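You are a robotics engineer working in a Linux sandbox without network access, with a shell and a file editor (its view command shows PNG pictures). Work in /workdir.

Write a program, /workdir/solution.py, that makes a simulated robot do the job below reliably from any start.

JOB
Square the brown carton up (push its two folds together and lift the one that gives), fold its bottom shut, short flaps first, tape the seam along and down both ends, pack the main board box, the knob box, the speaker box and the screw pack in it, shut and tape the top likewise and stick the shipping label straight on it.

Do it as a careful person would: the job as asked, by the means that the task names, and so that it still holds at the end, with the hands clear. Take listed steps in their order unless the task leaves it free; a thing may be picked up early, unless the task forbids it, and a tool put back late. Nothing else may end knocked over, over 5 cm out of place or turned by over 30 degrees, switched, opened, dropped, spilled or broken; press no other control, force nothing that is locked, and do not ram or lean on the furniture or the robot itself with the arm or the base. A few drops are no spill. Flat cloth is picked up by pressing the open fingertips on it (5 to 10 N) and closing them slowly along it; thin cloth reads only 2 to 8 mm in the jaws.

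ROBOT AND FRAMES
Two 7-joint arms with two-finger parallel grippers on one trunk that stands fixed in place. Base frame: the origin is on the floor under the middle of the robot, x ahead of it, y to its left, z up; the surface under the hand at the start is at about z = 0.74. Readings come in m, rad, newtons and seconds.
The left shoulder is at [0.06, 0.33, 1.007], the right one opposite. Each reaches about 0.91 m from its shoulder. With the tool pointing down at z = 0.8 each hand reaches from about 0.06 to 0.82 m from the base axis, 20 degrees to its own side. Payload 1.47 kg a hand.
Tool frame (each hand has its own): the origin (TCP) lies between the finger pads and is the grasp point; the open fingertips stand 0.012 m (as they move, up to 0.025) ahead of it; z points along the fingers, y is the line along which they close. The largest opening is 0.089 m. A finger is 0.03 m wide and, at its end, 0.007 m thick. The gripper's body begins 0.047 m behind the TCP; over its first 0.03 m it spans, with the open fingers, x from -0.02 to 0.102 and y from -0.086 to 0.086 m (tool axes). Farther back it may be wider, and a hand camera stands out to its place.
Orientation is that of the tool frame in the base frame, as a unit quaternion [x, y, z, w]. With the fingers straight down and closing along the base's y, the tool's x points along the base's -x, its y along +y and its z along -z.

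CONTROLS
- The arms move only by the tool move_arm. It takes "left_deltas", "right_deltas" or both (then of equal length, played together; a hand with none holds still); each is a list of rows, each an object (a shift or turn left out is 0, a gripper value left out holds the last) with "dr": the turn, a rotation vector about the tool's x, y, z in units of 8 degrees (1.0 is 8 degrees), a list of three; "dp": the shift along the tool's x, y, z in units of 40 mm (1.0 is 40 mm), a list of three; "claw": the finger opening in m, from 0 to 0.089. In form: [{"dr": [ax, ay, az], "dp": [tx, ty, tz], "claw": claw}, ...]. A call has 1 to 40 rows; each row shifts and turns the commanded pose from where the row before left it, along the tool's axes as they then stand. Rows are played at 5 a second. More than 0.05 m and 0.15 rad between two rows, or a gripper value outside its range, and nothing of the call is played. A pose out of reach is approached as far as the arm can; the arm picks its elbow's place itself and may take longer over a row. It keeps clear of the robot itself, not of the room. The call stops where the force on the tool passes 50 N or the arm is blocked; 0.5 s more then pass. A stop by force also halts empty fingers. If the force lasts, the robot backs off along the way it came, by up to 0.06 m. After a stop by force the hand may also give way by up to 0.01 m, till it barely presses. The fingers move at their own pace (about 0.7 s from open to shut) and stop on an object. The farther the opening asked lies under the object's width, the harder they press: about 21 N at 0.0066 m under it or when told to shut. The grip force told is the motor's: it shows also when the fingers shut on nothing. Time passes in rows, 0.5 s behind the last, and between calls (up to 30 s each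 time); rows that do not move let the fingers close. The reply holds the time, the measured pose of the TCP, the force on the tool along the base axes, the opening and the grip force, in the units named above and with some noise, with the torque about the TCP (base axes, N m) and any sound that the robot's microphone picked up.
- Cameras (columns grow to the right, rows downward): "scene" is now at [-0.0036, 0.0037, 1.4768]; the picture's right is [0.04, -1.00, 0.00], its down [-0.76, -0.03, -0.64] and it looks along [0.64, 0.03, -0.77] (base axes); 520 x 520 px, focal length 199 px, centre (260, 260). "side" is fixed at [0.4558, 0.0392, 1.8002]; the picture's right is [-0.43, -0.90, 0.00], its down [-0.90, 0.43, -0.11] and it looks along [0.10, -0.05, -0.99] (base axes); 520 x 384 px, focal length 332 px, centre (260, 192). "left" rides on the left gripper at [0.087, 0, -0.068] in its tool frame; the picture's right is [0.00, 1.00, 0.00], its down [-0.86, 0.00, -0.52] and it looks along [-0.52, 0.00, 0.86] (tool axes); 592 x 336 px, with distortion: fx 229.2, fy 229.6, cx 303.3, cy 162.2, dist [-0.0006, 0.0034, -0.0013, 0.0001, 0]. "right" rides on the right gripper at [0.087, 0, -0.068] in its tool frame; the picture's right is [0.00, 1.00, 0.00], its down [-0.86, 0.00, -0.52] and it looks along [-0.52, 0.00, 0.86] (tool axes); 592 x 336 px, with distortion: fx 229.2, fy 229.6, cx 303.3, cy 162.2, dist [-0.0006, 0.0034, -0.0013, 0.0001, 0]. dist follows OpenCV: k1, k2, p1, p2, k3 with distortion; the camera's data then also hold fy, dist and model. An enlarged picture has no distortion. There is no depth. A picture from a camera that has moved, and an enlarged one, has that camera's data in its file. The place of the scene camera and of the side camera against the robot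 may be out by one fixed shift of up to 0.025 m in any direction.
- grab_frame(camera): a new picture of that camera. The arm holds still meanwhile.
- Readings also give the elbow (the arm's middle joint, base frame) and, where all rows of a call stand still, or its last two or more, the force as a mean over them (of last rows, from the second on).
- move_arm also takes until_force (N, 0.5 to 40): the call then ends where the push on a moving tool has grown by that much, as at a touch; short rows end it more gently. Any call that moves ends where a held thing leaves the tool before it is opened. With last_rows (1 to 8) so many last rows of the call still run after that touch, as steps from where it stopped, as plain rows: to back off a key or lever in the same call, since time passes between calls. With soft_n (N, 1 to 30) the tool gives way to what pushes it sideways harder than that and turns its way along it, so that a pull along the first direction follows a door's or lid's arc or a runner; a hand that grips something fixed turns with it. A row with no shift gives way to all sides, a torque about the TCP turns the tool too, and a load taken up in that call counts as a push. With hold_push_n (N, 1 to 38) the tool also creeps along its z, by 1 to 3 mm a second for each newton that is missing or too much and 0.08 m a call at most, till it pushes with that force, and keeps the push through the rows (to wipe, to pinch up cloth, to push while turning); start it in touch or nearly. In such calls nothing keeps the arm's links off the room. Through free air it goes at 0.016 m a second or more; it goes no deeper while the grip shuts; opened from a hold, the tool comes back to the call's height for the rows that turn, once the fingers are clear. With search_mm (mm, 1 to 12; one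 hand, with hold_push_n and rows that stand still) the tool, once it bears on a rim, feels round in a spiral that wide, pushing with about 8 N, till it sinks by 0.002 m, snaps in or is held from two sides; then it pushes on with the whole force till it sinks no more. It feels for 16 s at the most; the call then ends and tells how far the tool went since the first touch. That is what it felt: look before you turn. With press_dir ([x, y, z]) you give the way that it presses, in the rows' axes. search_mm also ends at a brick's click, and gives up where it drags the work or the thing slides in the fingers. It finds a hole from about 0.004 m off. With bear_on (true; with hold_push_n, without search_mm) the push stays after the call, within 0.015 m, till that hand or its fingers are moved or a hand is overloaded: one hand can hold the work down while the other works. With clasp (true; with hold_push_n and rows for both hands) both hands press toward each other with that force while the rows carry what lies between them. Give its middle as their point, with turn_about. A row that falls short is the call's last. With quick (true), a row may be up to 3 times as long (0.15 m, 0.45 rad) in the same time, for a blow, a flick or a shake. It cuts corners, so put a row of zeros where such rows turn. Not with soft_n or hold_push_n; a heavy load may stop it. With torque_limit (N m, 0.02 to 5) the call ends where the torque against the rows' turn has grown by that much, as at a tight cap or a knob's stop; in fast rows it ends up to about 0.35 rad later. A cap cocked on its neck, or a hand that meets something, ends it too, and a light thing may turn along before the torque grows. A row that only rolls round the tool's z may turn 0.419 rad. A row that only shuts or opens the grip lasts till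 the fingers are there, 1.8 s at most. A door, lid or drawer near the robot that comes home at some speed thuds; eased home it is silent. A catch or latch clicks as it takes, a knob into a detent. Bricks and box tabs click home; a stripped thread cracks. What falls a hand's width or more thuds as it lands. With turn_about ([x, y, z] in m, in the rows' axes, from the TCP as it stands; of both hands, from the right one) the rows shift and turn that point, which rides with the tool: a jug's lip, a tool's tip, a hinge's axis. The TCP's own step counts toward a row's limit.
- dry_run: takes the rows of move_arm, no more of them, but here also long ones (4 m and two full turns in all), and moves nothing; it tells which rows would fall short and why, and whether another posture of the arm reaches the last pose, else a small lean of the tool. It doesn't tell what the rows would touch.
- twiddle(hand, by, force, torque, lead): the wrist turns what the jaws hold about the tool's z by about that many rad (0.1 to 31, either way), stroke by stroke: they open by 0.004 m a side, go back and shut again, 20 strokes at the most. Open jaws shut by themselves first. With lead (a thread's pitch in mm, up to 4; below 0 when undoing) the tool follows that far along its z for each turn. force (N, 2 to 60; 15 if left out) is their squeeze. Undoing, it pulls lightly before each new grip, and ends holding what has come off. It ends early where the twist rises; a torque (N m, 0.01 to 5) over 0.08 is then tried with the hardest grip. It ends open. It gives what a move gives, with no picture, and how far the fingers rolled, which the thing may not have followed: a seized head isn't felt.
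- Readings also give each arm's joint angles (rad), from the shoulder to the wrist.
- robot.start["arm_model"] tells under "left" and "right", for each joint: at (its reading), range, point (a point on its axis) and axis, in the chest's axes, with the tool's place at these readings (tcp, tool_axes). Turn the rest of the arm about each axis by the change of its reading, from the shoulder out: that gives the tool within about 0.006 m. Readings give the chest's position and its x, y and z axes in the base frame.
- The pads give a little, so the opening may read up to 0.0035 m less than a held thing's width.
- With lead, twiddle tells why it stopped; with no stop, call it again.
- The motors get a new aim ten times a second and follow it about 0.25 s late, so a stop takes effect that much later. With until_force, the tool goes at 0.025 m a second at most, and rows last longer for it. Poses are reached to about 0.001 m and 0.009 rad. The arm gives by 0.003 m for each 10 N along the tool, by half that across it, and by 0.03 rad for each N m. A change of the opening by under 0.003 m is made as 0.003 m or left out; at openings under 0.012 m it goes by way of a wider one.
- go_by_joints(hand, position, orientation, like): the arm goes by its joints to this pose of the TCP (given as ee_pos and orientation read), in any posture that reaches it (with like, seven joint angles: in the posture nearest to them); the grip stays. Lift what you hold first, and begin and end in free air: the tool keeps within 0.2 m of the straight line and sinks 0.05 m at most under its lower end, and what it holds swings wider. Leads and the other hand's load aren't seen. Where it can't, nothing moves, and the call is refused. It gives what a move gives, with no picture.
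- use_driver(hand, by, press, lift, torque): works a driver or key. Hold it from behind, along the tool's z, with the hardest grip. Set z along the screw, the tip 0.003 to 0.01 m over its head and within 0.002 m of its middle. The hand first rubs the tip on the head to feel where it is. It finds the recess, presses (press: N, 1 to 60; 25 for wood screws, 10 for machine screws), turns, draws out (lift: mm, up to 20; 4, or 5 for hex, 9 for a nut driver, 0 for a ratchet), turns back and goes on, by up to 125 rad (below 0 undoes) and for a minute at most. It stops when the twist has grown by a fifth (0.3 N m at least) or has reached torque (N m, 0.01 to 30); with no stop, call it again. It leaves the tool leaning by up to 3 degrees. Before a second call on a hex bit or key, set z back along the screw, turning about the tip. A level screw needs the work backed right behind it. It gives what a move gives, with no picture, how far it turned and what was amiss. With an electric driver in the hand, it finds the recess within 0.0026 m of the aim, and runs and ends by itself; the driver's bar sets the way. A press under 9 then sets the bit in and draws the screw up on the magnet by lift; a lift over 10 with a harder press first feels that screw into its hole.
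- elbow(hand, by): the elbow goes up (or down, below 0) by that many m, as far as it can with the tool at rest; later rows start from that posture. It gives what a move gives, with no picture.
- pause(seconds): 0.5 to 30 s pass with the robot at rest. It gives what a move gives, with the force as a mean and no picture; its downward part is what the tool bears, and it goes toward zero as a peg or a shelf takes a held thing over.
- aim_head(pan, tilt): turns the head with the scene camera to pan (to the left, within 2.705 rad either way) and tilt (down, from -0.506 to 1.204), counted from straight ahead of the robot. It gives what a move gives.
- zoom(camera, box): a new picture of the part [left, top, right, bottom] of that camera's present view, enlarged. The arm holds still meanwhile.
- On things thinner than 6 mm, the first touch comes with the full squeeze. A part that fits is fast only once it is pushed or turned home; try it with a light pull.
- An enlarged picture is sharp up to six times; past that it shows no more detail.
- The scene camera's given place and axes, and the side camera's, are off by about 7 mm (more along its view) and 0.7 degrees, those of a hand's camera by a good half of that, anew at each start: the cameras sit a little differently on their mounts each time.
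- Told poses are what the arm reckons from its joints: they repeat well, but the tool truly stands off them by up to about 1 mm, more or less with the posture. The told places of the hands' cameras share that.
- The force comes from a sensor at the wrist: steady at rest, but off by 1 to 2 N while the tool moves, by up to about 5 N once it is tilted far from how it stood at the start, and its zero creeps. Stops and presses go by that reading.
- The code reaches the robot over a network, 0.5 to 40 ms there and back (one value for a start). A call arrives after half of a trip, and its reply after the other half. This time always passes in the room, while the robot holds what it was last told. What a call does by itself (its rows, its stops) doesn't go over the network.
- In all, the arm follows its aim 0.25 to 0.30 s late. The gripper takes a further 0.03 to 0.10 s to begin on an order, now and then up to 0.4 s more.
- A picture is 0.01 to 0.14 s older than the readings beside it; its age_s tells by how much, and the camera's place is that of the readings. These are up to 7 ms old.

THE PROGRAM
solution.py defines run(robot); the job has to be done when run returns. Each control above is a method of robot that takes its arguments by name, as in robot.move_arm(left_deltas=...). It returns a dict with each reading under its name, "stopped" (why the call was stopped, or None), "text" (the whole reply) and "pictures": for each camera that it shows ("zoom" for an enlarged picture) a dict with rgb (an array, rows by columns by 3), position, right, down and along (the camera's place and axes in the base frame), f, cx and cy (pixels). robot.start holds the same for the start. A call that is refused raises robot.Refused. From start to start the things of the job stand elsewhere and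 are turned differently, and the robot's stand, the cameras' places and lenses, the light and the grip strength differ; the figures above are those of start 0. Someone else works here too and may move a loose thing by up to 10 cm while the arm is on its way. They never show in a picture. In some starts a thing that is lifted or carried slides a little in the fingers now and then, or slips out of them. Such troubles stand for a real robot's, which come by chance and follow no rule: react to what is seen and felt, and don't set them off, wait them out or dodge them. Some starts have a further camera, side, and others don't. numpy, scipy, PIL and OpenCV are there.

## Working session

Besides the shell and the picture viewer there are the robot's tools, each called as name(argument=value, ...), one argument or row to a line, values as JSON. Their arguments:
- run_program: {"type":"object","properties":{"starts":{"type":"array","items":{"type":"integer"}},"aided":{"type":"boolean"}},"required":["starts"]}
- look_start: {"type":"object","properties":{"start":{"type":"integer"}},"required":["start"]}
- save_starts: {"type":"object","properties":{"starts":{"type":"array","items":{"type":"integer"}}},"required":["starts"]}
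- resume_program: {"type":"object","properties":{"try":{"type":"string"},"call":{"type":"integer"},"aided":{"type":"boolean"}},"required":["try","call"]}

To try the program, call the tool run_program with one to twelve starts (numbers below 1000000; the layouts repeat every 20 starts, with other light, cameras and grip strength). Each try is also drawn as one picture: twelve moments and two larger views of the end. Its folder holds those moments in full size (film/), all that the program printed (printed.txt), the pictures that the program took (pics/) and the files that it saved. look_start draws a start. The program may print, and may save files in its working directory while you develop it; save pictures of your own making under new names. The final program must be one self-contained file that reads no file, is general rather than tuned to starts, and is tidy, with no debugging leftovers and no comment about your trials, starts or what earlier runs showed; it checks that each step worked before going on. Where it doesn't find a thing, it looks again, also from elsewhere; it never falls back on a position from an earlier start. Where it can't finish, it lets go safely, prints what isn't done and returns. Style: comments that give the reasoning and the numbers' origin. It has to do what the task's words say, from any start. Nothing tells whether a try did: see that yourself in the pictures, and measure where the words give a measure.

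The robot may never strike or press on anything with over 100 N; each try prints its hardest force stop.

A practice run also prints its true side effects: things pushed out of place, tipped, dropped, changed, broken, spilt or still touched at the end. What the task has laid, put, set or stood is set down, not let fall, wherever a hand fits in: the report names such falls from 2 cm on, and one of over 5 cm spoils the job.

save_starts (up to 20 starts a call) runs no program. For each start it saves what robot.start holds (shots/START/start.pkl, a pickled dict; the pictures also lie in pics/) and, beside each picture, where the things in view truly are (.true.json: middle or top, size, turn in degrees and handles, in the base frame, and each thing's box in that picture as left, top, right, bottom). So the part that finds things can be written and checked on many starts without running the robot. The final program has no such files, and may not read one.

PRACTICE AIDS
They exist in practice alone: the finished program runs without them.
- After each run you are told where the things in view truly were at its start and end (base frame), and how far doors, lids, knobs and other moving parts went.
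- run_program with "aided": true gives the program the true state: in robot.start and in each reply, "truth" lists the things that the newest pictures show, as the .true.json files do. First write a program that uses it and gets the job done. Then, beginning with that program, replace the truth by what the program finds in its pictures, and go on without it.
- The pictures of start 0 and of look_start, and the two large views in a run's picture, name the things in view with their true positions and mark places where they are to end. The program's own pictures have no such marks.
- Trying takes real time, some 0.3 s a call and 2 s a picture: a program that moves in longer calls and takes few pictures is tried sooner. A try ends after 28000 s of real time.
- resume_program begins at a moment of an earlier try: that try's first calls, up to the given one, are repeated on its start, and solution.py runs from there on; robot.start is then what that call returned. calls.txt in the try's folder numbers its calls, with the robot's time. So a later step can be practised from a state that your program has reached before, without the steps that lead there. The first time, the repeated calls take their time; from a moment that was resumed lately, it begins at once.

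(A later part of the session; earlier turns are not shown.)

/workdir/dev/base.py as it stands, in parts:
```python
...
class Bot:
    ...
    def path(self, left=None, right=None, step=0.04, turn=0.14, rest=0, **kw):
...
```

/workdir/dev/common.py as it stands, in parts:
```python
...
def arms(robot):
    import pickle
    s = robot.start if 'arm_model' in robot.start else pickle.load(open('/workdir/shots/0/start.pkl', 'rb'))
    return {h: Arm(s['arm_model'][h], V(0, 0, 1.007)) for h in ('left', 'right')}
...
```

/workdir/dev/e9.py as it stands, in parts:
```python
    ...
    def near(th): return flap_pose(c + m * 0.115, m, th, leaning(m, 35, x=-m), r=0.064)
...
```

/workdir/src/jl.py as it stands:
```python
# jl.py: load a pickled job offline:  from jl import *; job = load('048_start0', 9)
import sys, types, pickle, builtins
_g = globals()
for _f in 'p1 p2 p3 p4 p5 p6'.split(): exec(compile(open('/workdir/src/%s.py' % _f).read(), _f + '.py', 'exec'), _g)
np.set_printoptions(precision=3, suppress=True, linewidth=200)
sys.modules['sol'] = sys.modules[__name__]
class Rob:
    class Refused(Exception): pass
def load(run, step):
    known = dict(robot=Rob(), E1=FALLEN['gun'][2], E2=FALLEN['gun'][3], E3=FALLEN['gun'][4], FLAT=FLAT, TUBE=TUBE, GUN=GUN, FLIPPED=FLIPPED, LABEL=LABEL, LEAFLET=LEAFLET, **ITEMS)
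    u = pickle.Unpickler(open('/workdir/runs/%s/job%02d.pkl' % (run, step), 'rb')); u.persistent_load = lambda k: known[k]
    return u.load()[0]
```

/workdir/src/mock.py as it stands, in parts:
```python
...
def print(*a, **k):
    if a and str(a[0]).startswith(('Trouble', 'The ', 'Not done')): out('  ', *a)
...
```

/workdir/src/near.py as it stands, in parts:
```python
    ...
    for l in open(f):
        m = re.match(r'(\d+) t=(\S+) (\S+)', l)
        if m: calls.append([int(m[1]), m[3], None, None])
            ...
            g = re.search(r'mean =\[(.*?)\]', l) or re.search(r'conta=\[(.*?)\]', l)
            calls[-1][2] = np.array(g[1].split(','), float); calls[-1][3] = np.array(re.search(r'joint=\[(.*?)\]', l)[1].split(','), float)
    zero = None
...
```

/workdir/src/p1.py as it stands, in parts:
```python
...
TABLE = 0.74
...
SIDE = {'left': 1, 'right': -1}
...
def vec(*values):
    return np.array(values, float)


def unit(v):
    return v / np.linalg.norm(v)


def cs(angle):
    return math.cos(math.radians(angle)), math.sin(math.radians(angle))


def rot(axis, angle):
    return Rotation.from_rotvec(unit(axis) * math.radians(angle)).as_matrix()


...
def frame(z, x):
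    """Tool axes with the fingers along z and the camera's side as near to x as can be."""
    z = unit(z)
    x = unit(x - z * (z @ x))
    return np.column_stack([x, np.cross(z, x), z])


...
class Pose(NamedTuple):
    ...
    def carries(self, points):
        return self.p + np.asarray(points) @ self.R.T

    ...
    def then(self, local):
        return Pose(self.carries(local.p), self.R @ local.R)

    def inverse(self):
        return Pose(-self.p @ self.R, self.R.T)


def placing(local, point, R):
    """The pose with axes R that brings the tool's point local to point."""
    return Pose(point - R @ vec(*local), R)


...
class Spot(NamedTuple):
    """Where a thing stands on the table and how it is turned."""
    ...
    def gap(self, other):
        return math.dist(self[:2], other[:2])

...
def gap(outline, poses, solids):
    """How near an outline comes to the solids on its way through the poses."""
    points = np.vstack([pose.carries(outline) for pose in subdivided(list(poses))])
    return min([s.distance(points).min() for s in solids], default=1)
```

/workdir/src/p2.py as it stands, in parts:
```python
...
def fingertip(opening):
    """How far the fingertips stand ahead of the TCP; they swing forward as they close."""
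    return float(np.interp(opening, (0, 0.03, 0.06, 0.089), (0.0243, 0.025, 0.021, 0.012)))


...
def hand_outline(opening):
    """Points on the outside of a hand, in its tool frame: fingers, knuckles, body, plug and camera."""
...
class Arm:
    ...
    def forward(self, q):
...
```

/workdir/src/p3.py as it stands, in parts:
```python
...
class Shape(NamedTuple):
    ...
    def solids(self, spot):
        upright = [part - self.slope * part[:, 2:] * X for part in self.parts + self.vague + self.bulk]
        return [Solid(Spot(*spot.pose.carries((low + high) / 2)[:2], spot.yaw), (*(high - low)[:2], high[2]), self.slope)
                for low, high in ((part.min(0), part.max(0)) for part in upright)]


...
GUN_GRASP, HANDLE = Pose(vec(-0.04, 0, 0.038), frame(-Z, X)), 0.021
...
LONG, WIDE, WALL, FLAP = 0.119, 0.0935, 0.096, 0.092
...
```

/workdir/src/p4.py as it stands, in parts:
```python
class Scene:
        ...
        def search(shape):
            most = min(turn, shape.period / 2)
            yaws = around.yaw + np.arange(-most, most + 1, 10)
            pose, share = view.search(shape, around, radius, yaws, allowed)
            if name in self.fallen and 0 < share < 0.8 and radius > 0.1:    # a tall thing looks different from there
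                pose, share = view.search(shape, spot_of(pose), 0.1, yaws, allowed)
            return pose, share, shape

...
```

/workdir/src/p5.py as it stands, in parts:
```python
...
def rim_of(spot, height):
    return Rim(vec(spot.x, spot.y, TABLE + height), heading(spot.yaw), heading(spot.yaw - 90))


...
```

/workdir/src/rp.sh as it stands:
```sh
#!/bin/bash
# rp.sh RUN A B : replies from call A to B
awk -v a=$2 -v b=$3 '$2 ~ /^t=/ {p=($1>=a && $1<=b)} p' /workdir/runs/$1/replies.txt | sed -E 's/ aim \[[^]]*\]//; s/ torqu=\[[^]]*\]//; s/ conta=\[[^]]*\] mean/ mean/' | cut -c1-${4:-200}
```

```bash
cd /workdir/src; cat p4.py; sed -n 1,110p p3.py
```

```text
class Scene:
    """Takes the pictures, and keeps where the things were last seen."""

    def __init__(self, bot):
        self.bot, self.shapes, self.spots = bot, {}, {}
        self.whole = {hand: View(bot.last['pictures'][hand]) for hand in HANDS}
        self.rides = {hand: bot.pose(hand).inverse().then(self.whole[hand].told) for hand in HANDS}
        self.mounts = {camera: np.zeros(6) for camera in ('scene',) + HANDS}
        self.tints = {}      # the table's colour in each camera
        self.table = None    # the table's outline
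        self.fallen = set()

    def note(self, name, shape, spot):
        self.shapes[name], self.spots[name], self.bot.solids[name] = shape, spot, shape.solids(spot)
        return spot

    def view(self, camera, points):
        """An enlarged picture of these points; it is sharp up to six times."""
        whole = self.whole[camera]
        if camera in HANDS:
            self.bot.call('pause', seconds=0.5)    # a picture is older than the readings, so the hand has to rest
            whole.camera = self.bot.pose(camera).then(self.rides[camera])
        uv = whole.project(points)
        half = whole.size / 2 * np.clip((np.ptp(uv, axis=0) / whole.size).max(), 1 / 6, 0.98)
        middle = np.clip((uv.min(0) + uv.max(0)) / 2, half, whole.size - half)
        corners = np.append(middle - half, middle + half).clip(0, np.tile(whole.size, 2))
        view = View(self.bot.call('zoom', camera=camera, box=corners.tolist())['pictures']['zoom'])
        view.camera = moved(view.told, self.mounts[camera])
        if camera not in self.tints:
            self.tints[camera] = view.table_colour()
        view.colours -= self.tints[camera]
        return view

    def view_of(self, shape, around, radius, camera='scene'):
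        return self.view(camera, np.vstack([around.pose.carries(np.vstack(shape.parts)) + corner
                                            for corner in box(radius + 0.015, radius + 0.015, (0,))]))

    def margin(self, point):
        """How far inside the table's edge a point lies."""
        return cv2.pointPolygonTest(self.table, (float(point[0]), float(point[1])), True)

    def look(self, name, shape, around, radius, camera='scene', turn=180):
        """Looks for a thing within radius and turn of around. Returns its pose, or None."""
        def allowed(spot):
            others = [] if name in ('carton', 'leaflet') else self.bot.obstacles(name, *ITEMS)
            return (self.margin(spot) > -0.02 and clearance(spot.pose.p + Z * 0.02, others) > 0
                    and abs(wrapped(spot.yaw - around.yaw, shape.period)) < turn + 10)

        def search(shape):
            most = min(turn, shape.period / 2)
            yaws = around.yaw + np.arange(-most, most + 1, 10)
            pose, share = view.search(shape, around, radius, yaws, allowed)
            if name in self.fallen and 0 < share < 0.8 and radius > 0.1:    # a tall thing looks different from there
                pose, share = view.search(shape, spot_of(pose), 0.1, yaws, allowed)
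            return pose, share, shape

        view = self.view_of(shape, around, radius, camera)
        pose, share, shape = max(map(search, FALLEN[name] if name in self.fallen else [shape]), key=lambda fit: fit[1])
        if share < 0.6:    # patches of like colour bear out half of an outline at most
            return None
        if radius > 2 * shape.size.max():    # it was small in that picture
            return self.look(name, shape, spot_of(pose), 0.02, camera, 20)
        spot = spot_of(pose)
        self.note(name, shape, spot._replace(yaw=around.yaw + wrapped(spot.yaw - around.yaw, shape.period)))
        return pose

    def overlook(self, hand, around, height=0.3):
        """Holds a hand's camera straight over a place, or as near to that as the arm reaches and the things allow."""
        arm, point = self.bot.arms[hand], vec(around[0], around[1], TABLE)
        for height in np.arange(height, 0.55, 0.02):
            eye = point + Z * height + arm.pull(point, 0.87 - height / 2)
            pose = Pose(eye, frame(point - eye, np.cross(point - arm.points[1], Z))).then(self.rides[hand].inverse())
            if gap(hand_outline(0.089), [pose], self.bot.obstacles()) > 0.03:
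                break
        self.bot.reach(hand, pose)
        self.bot.grip(hand, 0.089)

    def locate(self, name, shape=None, around=None, radius=0.12, hands=HANDS, turn=180):
        """Finds a thing from the head; failing that with these hands out of the way, and then from above.
        The usual radius covers the 10 cm by which someone may have moved it."""
        shape, around = shape or self.shapes[name], around or self.spots[name]
        pose = self.look(name, shape, around, radius, turn=turn)
        if pose is None and hands:
            self.bot.park(*hands)
            pose = self.look(name, shape, around, radius + 0.1, turn=turn)
        if pose is not None and name in self.fallen:    # how it lies now is seen better from near by
            pose, around = None, self.spots[name]
        places = [(around.x, around.y), *block((0.45, 0.75), (0.25, -0.15, -0.55), (0,))]
        for place in places:
            hand = 'left' if place[1] > -0.1 else 'right'
            if pose is None and hand in hands and hand not in self.bot.held and around.gap(place) < radius + 0.25:
                self.overlook(hand, place, 0.3 + shape.size[2] * 0.6)
                pose = self.look(name, shape, Spot(*place[:2], around.yaw), 0.25, hand, turn)
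                self.bot.park(hand)
        expect(pose is not None, 'the %s is not to be seen' % name)
        self.fallen.discard(name)
        return pose

    def stands(self, name, distance=0.004, angle=2):
        """Whether a thing still stands where it was seen, though arms may hide half of it now."""
        shape, spot = self.shapes[name], self.spots[name]
        pose, share = self.view_of(shape, spot, 0.02).fit(shape, spot.pose)
        return share > 0.3 and spot_of(pose).matches(spot, distance, angle, shape.period)

    def follow_gun(self, most):
        """The right hand's camera looks straight onto the hub of the gun in its jaws. A slide along the handle is allowed
        for from here on. The nose is 2.3 times as far from the grip as the hub is, and may have moved by most in all."""
        hold = self.bot.held['right']
        meant = self.bot.pose('right').then(hold.grasp.inverse())
        pose, share = self.view('right', meant.carries(GUN.corners)).fit(HUB, meant)
        along, _, across = meant.inverse().carries(pose.p)
        grasp = hold.grasp.shifted(-along * X)
        print('in hand', round(along, 4), round(across, 4), share, round(GUN_GRASP.p[0] - grasp.p[0], 4))  #DEV
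        expect(share > 0.7 and math.hypot(grasp.p[0] - GUN_GRASP.p[0], 2.3 * across) < most, 'the gun has slid in the fingers')
        self.bot.held['right'] = hold._replace(grasp=grasp)

    def survey(self):
        """Finds the table and all things on it, and calibrates the cameras. Each search begins in the thing's part of
        the bench (carton ahead, gun to the right, the rest to the left) and widens from there."""
        bot = self.bot
        bot.call('aim_head', pan=0.0, tilt=0.95)
        bot.park(*HANDS)
        self.whole['scene'] = View(bot.call('grab_frame', camera='scene')['pictures']['scene'])
        self.trace_table()
        # The head's height is known only to some 3 cm. How far off the table the carton seems to lie corrects it.
        pose = self.look('carton', FLAT._replace(give=FLOATING), Spot(0.5, -0.12, 90), 0.25, turn=50)
        if pose is not None:
            self.mounts['scene'][:3] -= (pose.p[2] - TABLE) * self.whole['scene'].told.R[2]
        self.locate('leaflet', LEAFLET, Spot(0.8, -0.15, 0), 0.25, (), turn=30)
        self.locate('carton', FLAT, Spot(0.5, -0.12, 90), 0.25, turn=50)
        self.calibrate()
        self.trace_table()
        self.locate('leaflet', hands=(), turn=10)
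        self.locate('label', LABEL, Spot(0.68, 0.12, 0), 0.25, turn=50)
        self.locate('gun', GUN, Spot(0.58, -0.55, 0), 0.22)
        for name, shape in ITEMS.items():
            self.locate(name, shape, Spot(0.56, 0.1, 0), 0.33)

    def trace_table(self):
        """The table's outline is the hull of the large patches of its colour."""
        grid = block(np.arange(0.1, 1.2, 0.005), np.arange(-1, 0.7, 0.005), (TABLE,)).reshape(220, -1, 3)
        view = self.view('scene', box((0.25, 1), (-0.8, 0.5), (TABLE,)))
        uv = view.project(grid)
        alike = np.linalg.norm(cv2.blur(sample(view.colours, uv), (3, 3)) * (1, 1, 1.8), axis=2) < 0.1
        patches = cv2.morphologyEx(np.uint8(alike & view.shows(uv)), cv2.MORPH_OPEN, np.ones((5, 5)))
        _, labels, stats, _ = cv2.connectedComponentsWithStats(patches)
        large = (stats[labels, cv2.CC_STAT_AREA] > 1000) & (labels > 0)
        expect(large.any(), 'the table is not to be seen')
        self.table = cv2.convexHull(np.float32(grid[large, :2]))

    def calibrate(self):
        """Each hand looks at the flat carton from both sides."""
        self.locate('carton', turn=20)
        spot, views = self.spots['carton'], []
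        for hand in HANDS:
            for lean, x, back, height in ((31, -1, 0.1, 0.24), (0, 1, 0.08, 0.27)):
                local = Pose(vec(-0.09 + SIDE[hand] * 0.05, back, height), leaning(Y, lean, x * Y))
                pose = spot.pose.then(local)
                self.bot.reach(hand, pose.shifted(self.bot.arms[hand].pull(pose.p, 0.64)))
                views.append((hand, self.view_of(FLAT, spot, 0.03, hand)))
            self.bot.park(hand)
        expect(self.stands('carton'), 'the carton has been moved')
        views.append(('scene', self.view_of(FLAT, spot, 0.03)))
        mounts, pose, misfit = calibrate(views, spot.pose)
        expect(misfit < 0.001, 'the cameras do not agree')
        self.mounts = mounts
        self.note('carton', FLAT, spot_of(pose))

# ---------------------------------------------------------------- things

# A colour is log(R/B), 2 log(G/sqrt(RB)) and a little of log brightness, each less the table's.
# Shade, exposure and a camera's colour cast drop out of the first two.
BROWN, ORANGE, BLUE = vec(0.74, 0.06, 0), vec(1.35, 0.26, 0), vec(-0.6, -0.03, 0)
WHITE, PINK, GREEN, YELLOW = vec(0.24, -0.05, 0), vec(0.47, -0.61, 0), vec(-0.08, 0.92, 0), vec(1.7, 1.04, 0)
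PAPER, DARK = vec(0.19, -0.02, 0.05), vec(0.1, -0.05, -0.13)

# How far a fit may go from its first guess: shifts along x, y and z, turns about them, and leans of y and z toward x.
ON_TABLE = vec(0.05, 0.05, 0, 0, 0, 0.5, 0, 0)
IN_HAND = vec(0.01, 0.002, 0.01, 0, 0, 0, 0, 0)
FLOATING, SKEWED, LEANING = (ON_TABLE + np.eye(8)[i] * spread for i, spread in ((2, 0.05), (6, 0.03), (7, 0.5)))


def box(x, y, z):
    """The corners of a box; a single number stands for plus and minus that."""
    return block(*[(-v, v) if np.isscalar(v) else v for v in (x, y, z)])


def drum(x, y, radius, z):
    return np.array([vec(x, y, level) + radius * heading(a) for a in range(0, 360, 15) for level in z])


class Shape(NamedTuple):
    """What a thing looks like, in its own frame, whose origin is on the table."""
    colour: np.ndarray
    parts: tuple            # convex parts whose common outline is looked for
    period: float = 180     # it looks the same when turned by this
    vague: tuple = ()       # parts of uncertain place that may hide some of that outline
    bulk: tuple = ()        # parts of other colours, which only count as obstacles
    ground: np.ndarray = vec(0, 0, 0)    # the colour that it is seen against
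    give: np.ndarray = ON_TABLE
    slope: float = 0
    rest: Pose = Pose(0 * X, np.eye(3))    # for a thing that has tumbled, where its usual frame is

    @property
    def size(self):
        return np.ptp(np.vstack(self.parts), axis=0)

    @property
    def corners(self):
        return np.vstack(self.parts + self.bulk)

    def solids(self, spot):
        upright = [part - self.slope * part[:, 2:] * X for part in self.parts + self.vague + self.bulk]
        return [Solid(Spot(*spot.pose.carries((low + high) / 2)[:2], spot.yaw), (*(high - low)[:2], high[2]), self.slope)
                for low, high in ((part.min(0), part.max(0)) for part in upright)]


# Sizes are measured on the things. An item's long side is its x.
ITEMS = {'main board box': Shape(PINK, (box(0.0525, 0.026, (0, 0.026)),)),
         'knob box': Shape(WHITE, (box(0.039, 0.021, (0, 0.028)),)),
         'speaker box': Shape(GREEN, (box(0.023, 0.023, (0, 0.03)),), 90),
         'screw pack': Shape(YELLOW, (drum(0, 0, 0.023, (0, 0.033)),), 15)}


def on_its_side(shape):
    _, width, height = shape.size
    return Shape(shape.colour, (shape.parts[0][:, (0, 2, 1)] + (0, -height / 2, width / 2),))


# The tape gun lies on its side. Its x runs from the handle to the roller, along the handle's middle.
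GUN = Shape(BLUE, (box((-0.15, -0.025), 0.0102, (0.0145, 0.0435)), drum(0.037, 0.027, 0.0357, (0.0545,))), 360,
            bulk=(drum(0.037, 0.027, 0.0535, (0, 0.057)), box((0.03, 0.154), (-0.048, 0.005), (0, 0.058))))
ROLL, ROLLER = vec(0.037, 0.027, 0.029), vec(0.1415, -0.036, 0.029)    # their middles; the roller is 0.012 in radius
HUB = Shape(BLUE, (drum(0.0385, 0.0255, 0.0357, (0.0566,)),), ground=ORANGE, give=IN_HAND)    # as seen from close by

# The gun is held just behind its roll, where its weight twists the grip least.
GUN_GRASP, HANDLE = Pose(vec(-0.04, 0, 0.038), frame(-Z, X)), 0.021

# Plate up, it rests tilted onto its handle's end, and the plate hides the front of the handle and most of the hub.
FLIP = Pose(vec(-0.002, 0, 0.056), rot(Y, -4) @ rot(X, 180))
FLIPPED = Shape(BLUE, (FLIP.carries(box((-0.15, -0.04), 0.0102, (0.0145, 0.0435))),
                       FLIP.carries([p for p in drum(0.037, 0.027, 0.0357, (0.003,)) if p[1] > 0.04])), 360,
                vague=(FLIP.carries(box((-0.037, 0.08), (-0.015, 0.041), (0,))),),
                bulk=tuple(map(FLIP.carries, GUN.bulk)), rest=FLIP)


def on_edge(roll, pitch, height):
    """The gun with its roll upright, and the roll's middle so high over the origin."""
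    rest = placing(ROLL, Z * height, rot(Y, pitch) @ rot(X, roll))
    return Shape(BLUE, (rest.carries(GUN.parts[0]),), 360, bulk=tuple(map(rest.carries, GUN.bulk)), rest=rest)


# The ways in which a thing may lie after a fall. On edge, the gun rests on any two of its roll, roller and handle.
FALLEN = {'gun': (GUN, FLIPPED, on_edge(-90, 49, 0.0535), on_edge(-90, -22, 0.0535), on_edge(90, -7, 0.0615)),
          **{name: (shape, on_its_side(shape)) for name, shape in ITEMS.items()}}

# The label lies on the feeder and stands out over its front; x points from its front to its back.
LABEL = Shape(PAPER, (box(0.057, 0.046, (0.075,)),), 360, bulk=(box((-0.033, 0.085), 0.06, (0, 0.075)),), ground=DARK)

# The leaflet leans back from its lower edge. Only its lower part is seen against the table.
SLOPE = 0.51
LEAFLET = Shape(WHITE, (np.vstack([box((SLOPE * z,), 0.21, (z,)) for z in (0, 0.118)]),), 360,
                vague=(np.vstack([box((SLOPE * z,), 0.21, (z,)) for z in (0.108, 0.265)]),
                       box((0.01, 0.193), 0.21, (0, 0.003))),
                bulk=(np.vstack([box((SLOPE * z, SLOPE * z + 0.1), 0.21, (z,)) for z in (0, 0.265)]),), slope=SLOPE)

# The carton's x runs along its long walls. LONG and WIDE are half its outside, WALL is its height.
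LONG, WIDE, WALL, FLAP = 0.119, 0.0935, 0.096, 0.092
END = WALL / 2 + FLAP
# The rim's height over the table: standing on the top flaps, and on the shut bottom. FLOOR is the floor's inside.
UPENDED, UPRIGHT, FLOOR = 0.187, 0.098, 0.008

# Flat, its origin is the middle of the long wall that lies on the table, and the fold at -x is a little raised.
FLAT = Shape(BROWN, (box(0.113, END, (0, 0.003)), box((-0.293, -0.067), END, (0.0105, 0.0135)),
                     np.vstack([box((0.113,), END - 0.004, (0.0065,)), box((-0.063,), END - 0.004, (0.0135,))]),
                     np.vstack([box((-0.117,), END - 0.004, (0,)), box((-0.293,), END - 0.004, (0.007,))]),
                     np.vstack([box((0.115,), WALL / 2, (0, 0.0065)), box((-0.295,), WALL / 2, (0.007, 0.0135))])), 360)
```

```bash
cd /workdir/src; for r in 061_start3 065_start51 068_start65 068_start70 068_start72 070_start92; do echo == $r; grep -n "leant on" ../runs/$r/log.txt | cut -c1-260; done; ./rp.sh 070_start91 203 246 230 | grep -v "^    left" | cut -c1-210
```

```text
== 061_start3
237:   !! call 317 go_by_joints ['the right upper arm leant on something, up to 12 N', 'heard: snap']
== 065_start51
146:   !! call 222 move_arm ['the right upper arm leant on something, up to 5 N']
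149:   !! call 223 move_arm ['the right upper arm leant on something, up to 5 N']
158:   !! call 227 move_arm ['the right upper arm leant on something, up to 6 N', 'heard: snap']
366:   !! call 594 move_arm ['the right upper arm leant on something, up to 17 N']
== 068_start65
306:   !! call 470 move_arm ['the right upper arm leant on something, up to 20 N']
308:   !! call 471 move_arm ['the right upper arm leant on something, up to 5 N']
== 068_start70
334:   !! call 513 move_arm ['the right upper arm leant on something, up to 8 N']
== 068_start72
300:   !! call 488 move_arm ['the right upper arm leant on something, up to 11 N']
302:   !! call 489 move_arm ['the right upper arm leant on something, up to 6 N']
== 070_start92
142:   !! call 197 move_arm ['the right upper arm leant on something, up to 6 N']
145:   !! call 198 move_arm ['the right upper arm leant on something, up to 5 N']
204 t=417.9 pin_and_roll/take/lift/move {} 
    right ee_po=[0.5852, -0.5987, 0.8228] mean =[-0.58, 0.08, -0.96] gripp=0.0324 joint=[-1.398, 1.311, 1.492, 1.6, -1.311, 1.491, -0.079] g=0.0
205 t=420.8 take/lift/touch {'until_force': 6} 
    right ee_po=[0.5857, -0.5989, 0.7774] conta=[-1.0, -0.3, -0.9] gripp=0.0324 joint=[-1.391, 1.368, 1.431, 1.613, -1.372, 1.429, -0.068] g=0.0
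206 t=422.1 pin_and_roll/take/lift/grip {} 
    right ee_po=[0.5855, -0.5987, 0.7773] mean =[-1.25, 0.1, -0.61] gripp=0.022 joint=[-1.391, 1.37, 1.433, 1.613, -1.372, 1.429, -0.07] g=22.7
207 t=424.2 pin_and_roll/take/lift/move {} 
    right ee_po=[0.5858, -0.599, 0.878] conta=[-0.2, 0.1, -4.9] gripp=0.022 joint=[-1.386, 1.244, 1.562, 1.548, -1.244, 1.58, -0.101] g=23.0
208 t=429.3 tape/pin_and_roll/run_gun/reach/transit {'hand': 'right'} 
    right ee_po=[0.4653, -0.4841, 1.014] conta=[-0.6, -0.2, -3.0] gripp=0.022 joint=[-1.616, 0.976, 1.093, 1.656, 0.517, 1.803, 0.12] g=23.0
209 t=430.7 pin_and_roll/run_gun/reach/move {} 
    right ee_po=[0.4662, -0.4844, 0.9133] conta=[-0.8, -0.3, -3.2] gripp=0.022 joint=[-1.527, 1.108, 0.955, 1.63, 0.398, 1.738, -0.007] g=23.2
210 t=433.8 tape/pin_and_roll/run_gun/move {} 
    right ee_po=[0.6471, -0.353, 1.0505] mean =[-0.42, 0.36, -3.17] gripp=0.022 joint=[-1.012, 1.026, 0.967, 1.279, 0.724, 1.609, 1.089] g=22.7
211 t=434.8 tape/pin_and_roll/run_gun/follow_gun/view {'seconds': 0.5} 
    right ee_po=[0.6471, -0.3531, 1.0506] mean =[-0.62, 0.05, -3.02] gripp=0.022 joint=[-1.012, 1.026, 0.967, 1.279, 0.724, 1.609, 1.089] g=22.7
213 t=437.0 tape/pin_and_roll/run_gun/move {} 
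    right ee_po=[0.6457, -0.2129, 1.0502] conta=[-0.6, 0.2, -3.0] gripp=0.022 joint=[-0.946, 0.897, 1.052, 1.585, 0.855, 1.306, 0.993] g=22.8
214 t=438.5 pin_and_roll/run_gun/bear/move {} 
    right ee_po=[0.6375, -0.213, 1.0503] mean =[-0.88, 0.11, -3.1] gripp=0.022 joint=[-0.972, 0.878, 1.061, 1.625, 0.867, 1.306, 0.979] g=22.9
215 t=439.8 pin_and_roll/run_gun/bear/move {} 
    right ee_po=[0.6346, -0.213, 1.0506] mean =[-0.54, 0.23, -3.09] gripp=0.022 joint=[-0.981, 0.869, 1.065, 1.639, 0.871, 1.304, 0.972] g=23.1
216 t=441.1 pin_and_roll/run_gun/bear/move {} 
    right ee_po=[0.6328, -0.2133, 1.0498] mean =[1.01, 0.18, -2.8] gripp=0.022 joint=[-0.988, 0.866, 1.066, 1.648, 0.873, 1.304, 0.96] g=22.7
217 t=442.5 pin_and_roll/run_gun/bear/move {} 
    right ee_po=[0.6304, -0.2134, 1.0501] mean =[2.61, 0.02, -3.33] gripp=0.022 joint=[-0.997, 0.86, 1.072, 1.658, 0.876, 1.302, 0.948] g=22.6
218 t=443.8 pin_and_roll/run_gun/bear/move {} 
    right ee_po=[0.6294, -0.2134, 1.0505] mean =[3.16, 0.18, -3.61] gripp=0.022 joint=[-1.0, 0.859, 1.073, 1.663, 0.878, 1.302, 0.942] g=22.8
219 t=445.5 pin_and_roll/run_gun/bear/move {} 
    right ee_po=[0.6283, -0.2132, 1.0645] mean =[3.97, 0.21, -3.48] gripp=0.022 joint=[-1.012, 0.831, 1.087, 1.665, 0.892, 1.306, 0.958] g=22.8
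    heard: rip
220 t=447.3 pin_and_roll/run_gun/bear/move {} 
    right ee_po=[0.628, -0.2136, 1.0792] mean =[4.07, -0.05, -3.39] gripp=0.022 joint=[-1.021, 0.81, 1.1, 1.658, 0.902, 1.316, 0.981] g=23.1
    heard: rip
221 t=449.0 pin_and_roll/run_gun/bear/move {} 
    right ee_po=[0.6273, -0.2135, 1.0931] mean =[4.25, -0.13, -3.61] gripp=0.022 joint=[-1.028, 0.787, 1.112, 1.651, 0.913, 1.325, 1.002] g=22.4
222 t=450.7 pin_and_roll/run_gun/bear/move {} 
    right ee_po=[0.6271, -0.2133, 1.1083] mean =[3.94, -0.15, -3.25] gripp=0.022 joint=[-1.035, 0.77, 1.122, 1.639, 0.925, 1.335, 1.025] g=22.8
    heard: rip
223 t=451.7 tape/pin_and_roll/run_gun/follow_gun/view {'seconds': 0.5} 
    right ee_po=[0.6271, -0.2133, 1.1083] mean =[3.91, -0.18, -3.31] gripp=0.022 joint=[-1.035, 0.77, 1.122, 1.639, 0.925, 1.335, 1.025] g=22.8
225 t=453.8 tape/pin_and_roll/run_gun/move {} 
    right ee_po=[0.6188, -0.2128, 1.1289] conta=[-0.5, 0.1, -2.8] gripp=0.022 joint=[-1.066, 0.721, 1.147, 1.655, 0.955, 1.354, 1.072] g=23.3
226 t=455.3 pin_and_roll/run_gun/bear/move {} 
    right ee_po=[0.6164, -0.213, 1.1253] mean =[0.12, -0.31, 3.11] gripp=0.022 joint=[-1.075, 0.719, 1.147, 1.669, 0.958, 1.353, 1.054] g=22.8
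    heard: rip
227 t=457.4 pin_and_roll/run_gun/bear/move {} 
    right ee_po=[0.5949, -0.2121, 1.1247] mean =[0.13, -0.2, 5.14] gripp=0.022 joint=[-1.161, 0.667, 1.194, 1.765, 0.991, 1.358, 1.094] g=22.9
    heard: rip
228 t=459.6 pin_and_roll/run_gun/bear/move {} 
    right ee_po=[0.5741, -0.2129, 1.123] mean =[0.33, 0.09, 5.43] gripp=0.022 joint=[-1.239, 0.604, 1.223, 1.852, 1.037, 1.384, 1.138] g=22.4
    heard: rip
229 t=460.8 pin_and_roll/run_gun/leave/move {} stopped in row 1 (left hand): the held thing left the tool; the commanded pose is now the measured one
230 t=461.6 pin_and_roll/run_gun/leave/move {} 
231 t=463.3 tape/pin_and_roll/run_gun/grip {} 
232 t=465.6 tape/pin_and_roll/run_gun/move {} 
233 t=467.7 tape/pin_and_roll/run_gun/move {} 
234 t=469.8 tape/pin_and_roll/run_gun/press {'hold_push_n': 18, 'bear_on': True} 
235 t=474.3 pin_and_roll/run_gun/bear/move {} 
    right ee_po=[0.4921, -0.2124, 1.1265] mean =[-0.18, -0.02, 3.8] gripp=0.022 joint=[-1.703, 0.374, 1.525, 2.138, 1.166, 1.534, 0.808] g=22.8
    heard: rip, rip
236 t=478.9 pin_and_roll/run_gun/bear/move {} 
    right ee_po=[0.4109, -0.2128, 1.1204] mean =[-0.33, -0.02, 2.34] gripp=0.022 joint=[-2.244, 0.562, 2.012, 2.426, 1.068, 1.442, 0.597] g=23.0
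    heard: rip, rip
237 t=483.4 pin_and_roll/run_gun/bear/move {} 
    right ee_po=[0.3313, -0.2124, 1.1041] mean =[-0.28, -0.45, 2.9] gripp=0.022 joint=[-2.531, 0.829, 2.183, 2.69, 0.939, 1.386, 0.44] g=22.6
    heard: rip, rip, rip
238 t=486.9 pin_and_roll/run_gun/bear/move {} 
    right ee_po=[0.2792, -0.2126, 1.0872] mean =[-0.63, -0.59, 2.66] gripp=0.022 joint=[-2.714, 1.009, 2.21, 2.852, 0.824, 1.41, 0.342] g=22.8
    heard: rip
239 t=488.9 tape/pin_and_roll/run_gun/move {} 
    right ee_po=[0.2478, -0.2122, 1.0884] conta=[-0.6, -0.1, -3.5] gripp=0.022 joint=[-2.92, 1.068, 2.295, 2.92, 0.817, 1.532, 0.394] g=22.9
240 t=489.9 tape/pin_and_roll/run_gun/follow_gun/view {'seconds': 0.5} 
    right ee_po=[0.248, -0.2124, 1.0887] mean =[-0.64, -0.01, -3.42] gripp=0.022 joint=[-2.918, 1.068, 2.293, 2.92, 0.817, 1.532, 0.394] g=23.0
242 t=491.5 tape/pin_and_roll/run_gun/move {} 
    right ee_po=[0.2448, -0.2122, 1.0681] conta=[-0.6, -0.1, -3.7] gripp=0.022 joint=[-3.037, 0.932, 2.344, 2.939, 0.841, 1.627, 0.218] g=22.7
243 t=492.6 pin_and_roll/run_gun/bear/move {} 
    right ee_po=[0.243, -0.2123, 1.0643] conta=[-0.7, -0.2, -3.6] gripp=0.022 joint=[-3.056, 0.916, 2.353, 2.944, 0.84, 1.641, 0.164] g=22.7
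244 t=494.7 pin_and_roll/give_way/leave/move {} 
    right ee_po=[0.2434, -0.213, 1.1633] conta=[-0.7, -0.2, -3.7] gripp=0.022 joint=[-2.852, 1.218, 2.416, 2.819, 0.908, 1.499, 0.571] g=22.5
245 t=497.8 pin_and_roll/give_way/leave/move {} 
    right ee_po=[0.2436, -0.4552, 1.1645] conta=[-0.1, -0.3, -3.9] gripp=0.022 joint=[-2.548, 1.173, 1.833, 2.15, 0.473, 1.918, 0.665] g=22.8
    heard: snap
246 t=499.2 <module>/run/let_go/grip {} 
```

```bash
cd /workdir/src; cat > al.py <<'EOF'
exec(open('jl.py').read())
import glob, re, os
seen = {}
for d in sorted(glob.glob('../runs/0[67]*_start*'), reverse=True):
    n = int(d.split('start')[1]) % 20
    if n not in seen and os.path.exists(d + '/job01.pkl') and d[8:11] in ('070', '068', '065', '061'): seen[n] = os.path.basename(d)
def rolling(spot, hand, share, lift, out):
    rim = rim_of(spot, 0)
    (c, s), outward, lean = cs(180 * share), SIDE[hand] * rim.h, 30 - 60 * share
    height = lift + LONG * s + (0.112 * c if c > 0 else -0.0795 * c)
    roll, edge = rot(rim.h, -180 * share), math.copysign(0.015, lean)
    point = vec(spot.x, spot.y, TABLE + height) + roll @ (outward * (WIDE + out) + Z * edge)
    return placing((-edge, 0, fingertip(0.06)), point, roll @ frame(-outward * cs(lean)[0] - Z * cs(lean)[1], -Z))
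def turn_gap(job, spot):
    h = lambda *a: rolling(spot, 'left', *a)
    a = gap(hand_outline(0.06), [h(0, .11, .04), h(0, 0, .015), h(0, 0, -.005)], job.bot.solids['label'])
    b = gap(hand_outline(0.06), [h(t, .04, -.005) for t in np.linspace(0, 1, 19)], job.bot.solids['label'])
    c = gap(hand_outline(0.06), [h(1, 0, -.005), h(1, 0, .03), h(1, .1, .04)], job.bot.solids['label'])
    return np.array([a, b, c])
if __name__ == '__main__':
  for n in sorted(seen):
    job = load(seen[n], 1); a = job.along
    print(n, np.round(a, 3), 'now', turn_gap(job, a), '| .5,-.165', turn_gap(job, Spot(.5, -.165, 184)), '| .53,-.165', turn_gap(job, Spot(.53, -.165, 184)), '| .53,-.2', turn_gap(job, Spot(.53, -.2, 181)))
EOF
python3 al.py
```

```text
0 [  0.53   -0.165 184.   ] now [0.162 0.146 0.142] | .5,-.165 [0.186 0.168 0.169] | .53,-.165 [0.162 0.146 0.142] | .53,-.2 [0.166 0.159 0.142]
1 [  0.53   -0.165 184.   ] now [0.129 0.106 0.112] | .5,-.165 [0.153 0.127 0.138] | .53,-.165 [0.129 0.106 0.112] | .53,-.2 [0.138 0.121 0.113]
2 [  0.5    -0.165 184.   ] now [0.114 0.099 0.092] | .5,-.165 [0.114 0.099 0.092] | .53,-.165 [0.096 0.083 0.073] | .53,-.2 [0.096 0.081 0.076]
3 [  0.5    -0.165 184.   ] now [0.08  0.072 0.068] | .5,-.165 [0.08  0.072 0.068] | .53,-.165 [0.059 0.059 0.049] | .53,-.2 [0.083 0.084 0.071]
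4 [  0.53   -0.165 184.   ] now [0.126 0.106 0.107] | .5,-.165 [0.148 0.123 0.133] | .53,-.165 [0.126 0.106 0.107] | .53,-.2 [0.135 0.117 0.116]
5 [  0.5  -0.2 181. ] now [0.051 0.046 0.044] | .5,-.165 [0.061 0.051 0.04 ] | .53,-.165 [0.031 0.035 0.024] | .53,-.2 [0.024 0.038 0.027]
6 [  0.5    -0.165 184.   ] now [0.08  0.077 0.066] | .5,-.165 [0.08  0.077 0.066] | .53,-.165 [0.058 0.064 0.038] | .53,-.2 [0.061 0.07  0.033]
7 [  0.53  -0.2  181.  ] now [0.092 0.081 0.064] | .5,-.165 [0.099 0.083 0.083] | .53,-.165 [0.078 0.073 0.056] | .53,-.2 [0.092 0.081 0.064]
8 [  0.5    -0.165 184.   ] now [0.132 0.115 0.113] | .5,-.165 [0.132 0.115 0.113] | .53,-.165 [0.112 0.093 0.088] | .53,-.2 [0.116 0.105 0.09 ]
9 [  0.5  -0.2 181. ] now [0.064 0.053 0.045] | .5,-.165 [0.062 0.063 0.034] | .53,-.165 [0.045 0.042 0.018] | .53,-.2 [0.034 0.036 0.031]
10 [  0.5    -0.165 184.   ] now [0.101 0.087 0.079] | .5,-.165 [0.101 0.087 0.079] | .53,-.165 [0.085 0.079 0.057] | .53,-.2 [0.088 0.072 0.065]
11 [  0.5  -0.2 181. ] now [0.026 0.035 0.023] | .5,-.165 [0.022 0.034 0.014] | .53,-.165 [-0.005  0.034  0.004] | .53,-.2 [0.001 0.034 0.006]
12 [  0.5  -0.2 181. ] now [0.048 0.044 0.017] | .5,-.165 [0.047 0.049 0.013] | .53,-.165 [0.035 0.03  0.008] | .53,-.2 [0.022 0.034 0.01 ]
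13 [  0.5    -0.196 181.306] now [0.014 0.038 0.024] | .5,-.165 [-0.005  0.034  0.004] | .53,-.165 [-0.005  0.034  0.005] | .53,-.2 [0.019 0.04  0.024]
14 [  0.53   -0.165 184.   ] now [0.103 0.104 0.093] | .5,-.165 [0.13  0.126 0.123] | .53,-.165 [0.103 0.104 0.093] | .53,-.2 [0.096 0.088 0.086]
15 [  0.5  -0.2 181. ] now [0.042 0.041 0.038] | .5,-.165 [0.04  0.039 0.026] | .53,-.165 [0.013 0.034 0.009] | .53,-.2 [0.015 0.034 0.017]
16 [  0.5    -0.165 184.   ] now [0.088 0.077 0.071] | .5,-.165 [0.088 0.077 0.071] | .53,-.165 [0.069 0.071 0.045] | .53,-.2 [0.082 0.074 0.054]
17 [  0.5    -0.165 184.   ] now [0.081 0.078 0.068] | .5,-.165 [0.081 0.078 0.068] | .53,-.165 [0.059 0.065 0.04 ] | .53,-.2 [0.062 0.07  0.035]
18 [  0.5    -0.165 184.   ] now [0.079 0.077 0.066] | .5,-.165 [0.079 0.077 0.066] | .53,-.165 [0.057 0.064 0.038] | .53,-.2 [0.061 0.07  0.033]
19 [  0.5    -0.165 184.   ] now [0.123 0.105 0.102] | .5,-.165 [0.123 0.105 0.102] | .53,-.165 [0.104 0.09  0.082] | .53,-.2 [0.107 0.09  0.086]
```

```bash
cd /workdir/src; cat > near2.py <<'EOF'
exec(open('jl.py').read())
import glob, re, pickle
job = load('068_start65', 19); arm = job.bot.arms['right']
rows = []
for f in sorted(glob.glob('../runs/06[158]_*/replies.txt') + glob.glob('../runs/070_*/replies.txt')):
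    lean = {int(m[1]): int(m[2]) for m in re.finditer(r'!! call (\d+) move_arm .*upper arm leant on something, up to (\d+)', open(f.replace('replies', 'log')).read())}
    n = fr = None
    for l in open(f):
        m = re.match(r'(\d+) t=(\S+) (\S+)', l)
        if m: n, fr = int(m[1]), m[3]
        elif l.startswith('    right') and 'run_gun' in fr and 'joint' in l:
            q = np.array(re.search(r'joint=\[(.*?)\]', l)[1].split(','), float)
            p, R, pts, ax = arm.forward(q[None]); gun = Pose(p[0], R[0]).then(GUN_GRASP.inverse())
            end = gun.carries((-0.15, 0, 0.029))
            if np.linalg.norm(end - pts[0, 1]) < 0.2:
                up = unit(pts[0, 2] - pts[0, 1]) if np.linalg.norm(pts[0, 2] - pts[0, 1]) > .01 else ax[0, 2]
                a2 = ax[0, 1]; d = end - pts[0, 1]
                rows.append((f[8:19], n, q, end, np.array([d @ a2, d @ ax[0, 2], d @ np.cross(a2, ax[0, 2])]), lean.get(n, 0), lean.get(n + 1, 0), lean.get(n - 1, 0)))
pickle.dump(rows, open('/tmp/near.pkl', 'wb'))
print(arm.points, arm.axes, arm.at, arm.low, arm.high)
for r in rows:
    if r[5] or r[6] or r[7]: print(*r)
import matplotlib
EOF
python3 near2.py 2>&1 | cut -c1-200
```

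```text
[[ 0.06  -0.33   1.007]
 [ 0.06  -0.33   1.007]
 [ 0.045 -0.446  1.276]
 [ 0.09  -0.421  1.289]
 [ 0.373 -0.216  1.256]
 [ 0.373 -0.216  1.256]
 [ 0.431 -0.167  1.159]] [[ 0.     0.     1.   ]
 [-0.992  0.126  0.   ]
 [-0.05  -0.395  0.917]
 [-0.533  0.787  0.31 ]
 [ 0.731  0.613 -0.3  ]
 [-0.642  0.766  0.   ]
 [-0.     0.    -1.   ]] [ 1.444 -0.41  -0.892  2.158 -0.331  1.266 -2.445] [-3.054 -2.025 -3.054 -0.052 -3.054 -1.658 -3.054] [3.054 2.059 3.054 3.159 3.054 3.107 3.054]
065_start51 221 [-0.738 -0.483  0.002  2.902  0.955  2.042 -0.408] [ 0.149 -0.206  1.082] [0.152 0.075 0.02 ] 0 5 0
065_start51 222 [-0.733 -0.44   0.009  2.909  0.948  2.004 -0.442] [ 0.151 -0.205  1.07 ] [0.153 0.064 0.012] 5 5 0
065_start51 223 [-0.73  -0.433  0.01   2.908  0.951  2.    -0.445] [ 0.152 -0.205  1.069] [0.154 0.063 0.013] 5 0 5
065_start51 224 [-0.728 -0.431  0.01   2.906  0.951  2.    -0.445] [ 0.152 -0.205  1.069] [0.154 0.063 0.013] 0 0 5
065_start51 226 [-0.719 -0.374  0.017  2.908  0.944  1.962 -0.494] [ 0.152 -0.205  1.056] [0.155 0.051 0.006] 0 6 0
065_start51 593 [-0.663 -0.276  0.01   2.876  0.984  1.899 -0.524] [ 0.169 -0.204  1.044] [0.166 0.034 0.019] 0 17 0
065_start51 594 [-0.703 -0.295 -0.044  2.962  0.878  1.88  -0.604] [ 0.135 -0.204  1.025] [ 0.145  0.024 -0.018] 17 0 0
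065_start51 595 [-0.688 -0.26  -0.033  2.939  0.895  1.871 -0.611] [ 0.142 -0.205  1.024] [ 0.148  0.02  -0.011] 0 0 17
068_start65 469 [-0.56  -0.262 -0.094  2.869  0.974  1.878 -0.524] [ 0.17  -0.206  1.043] [0.163 0.028 0.036] 0 20 0
068_start65 470 [-0.607 -0.288 -0.145  2.96   0.874  1.852 -0.586] [ 0.139 -0.204  1.024] [ 0.148  0.018 -0.002] 20 5 0
068_start65 471 [-0.588 -0.243 -0.134  2.934  0.888  1.847 -0.616] [ 0.143 -0.206  1.021] [0.149 0.013 0.004] 5 0 20
068_start65 472 [-0.585 -0.234 -0.131  2.93   0.892  1.845 -0.611] [ 0.145 -0.206  1.021] [0.15  0.013 0.006] 0 0 5
068_start70 512 [-0.545 -0.246 -0.01   2.859  1.007  1.874 -0.539] [ 0.168 -0.195  1.04 ] [0.171 0.027 0.03 ] 0 8 0
068_start70 513 [-0.586 -0.269 -0.059  2.95   0.909  1.854 -0.611] [ 0.134 -0.196  1.021] [ 0.153  0.017 -0.008] 8 0 0
068_start70 514 [-0.571 -0.23  -0.047  2.929  0.925  1.845 -0.607] [ 0.141 -0.196  1.021] [ 0.156  0.014 -0.001] 0 0 8
068_start72 487 [-0.401 -0.253 -0.251  2.852  0.956  1.857 -0.489] [ 0.173 -0.21   1.047] [0.154 0.024 0.066] 0 11 0
068_start72 488 [-0.454 -0.291 -0.298  2.937  0.852  1.838 -0.543] [ 0.141 -0.21   1.029] [0.143 0.016 0.026] 11 6 0
068_start72 489 [-0.429 -0.237 -0.291  2.915  0.873  1.833 -0.599] [ 0.145 -0.211  1.023] [0.144 0.009 0.031] 6 0 11
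068_start72 490 [-0.428 -0.236 -0.291  2.909  0.873  1.836 -0.59 ] [ 0.146 -0.212  1.025] [0.143 0.011 0.033] 0 0 6
070_start92 196 [-0.78  -0.511  0.016  2.911  0.949  2.061 -0.401] [ 0.147 -0.206  1.084] [0.149 0.08  0.016] 0 6 0
070_start92 197 [-0.771 -0.464  0.023  2.918  0.944  2.019 -0.447] [ 0.148 -0.205  1.071] [0.151 0.067 0.008] 6 5 0
070_start92 198 [-0.766 -0.45   0.026  2.913  0.948  2.016 -0.457] [ 0.15  -0.206  1.07 ] [0.151 0.066 0.008] 5 0 6
070_start92 199 [-0.764 -0.445  0.026  2.911  0.948  2.016 -0.457] [ 0.15  -0.206  1.07 ] [0.152 0.066 0.009] 0 0 5
Traceback (most recent call last):
  File "/workdir/src/near2.py", line 23, in <module>
    import matplotlib
ModuleNotFoundError: No module named 'matplotlib'
```

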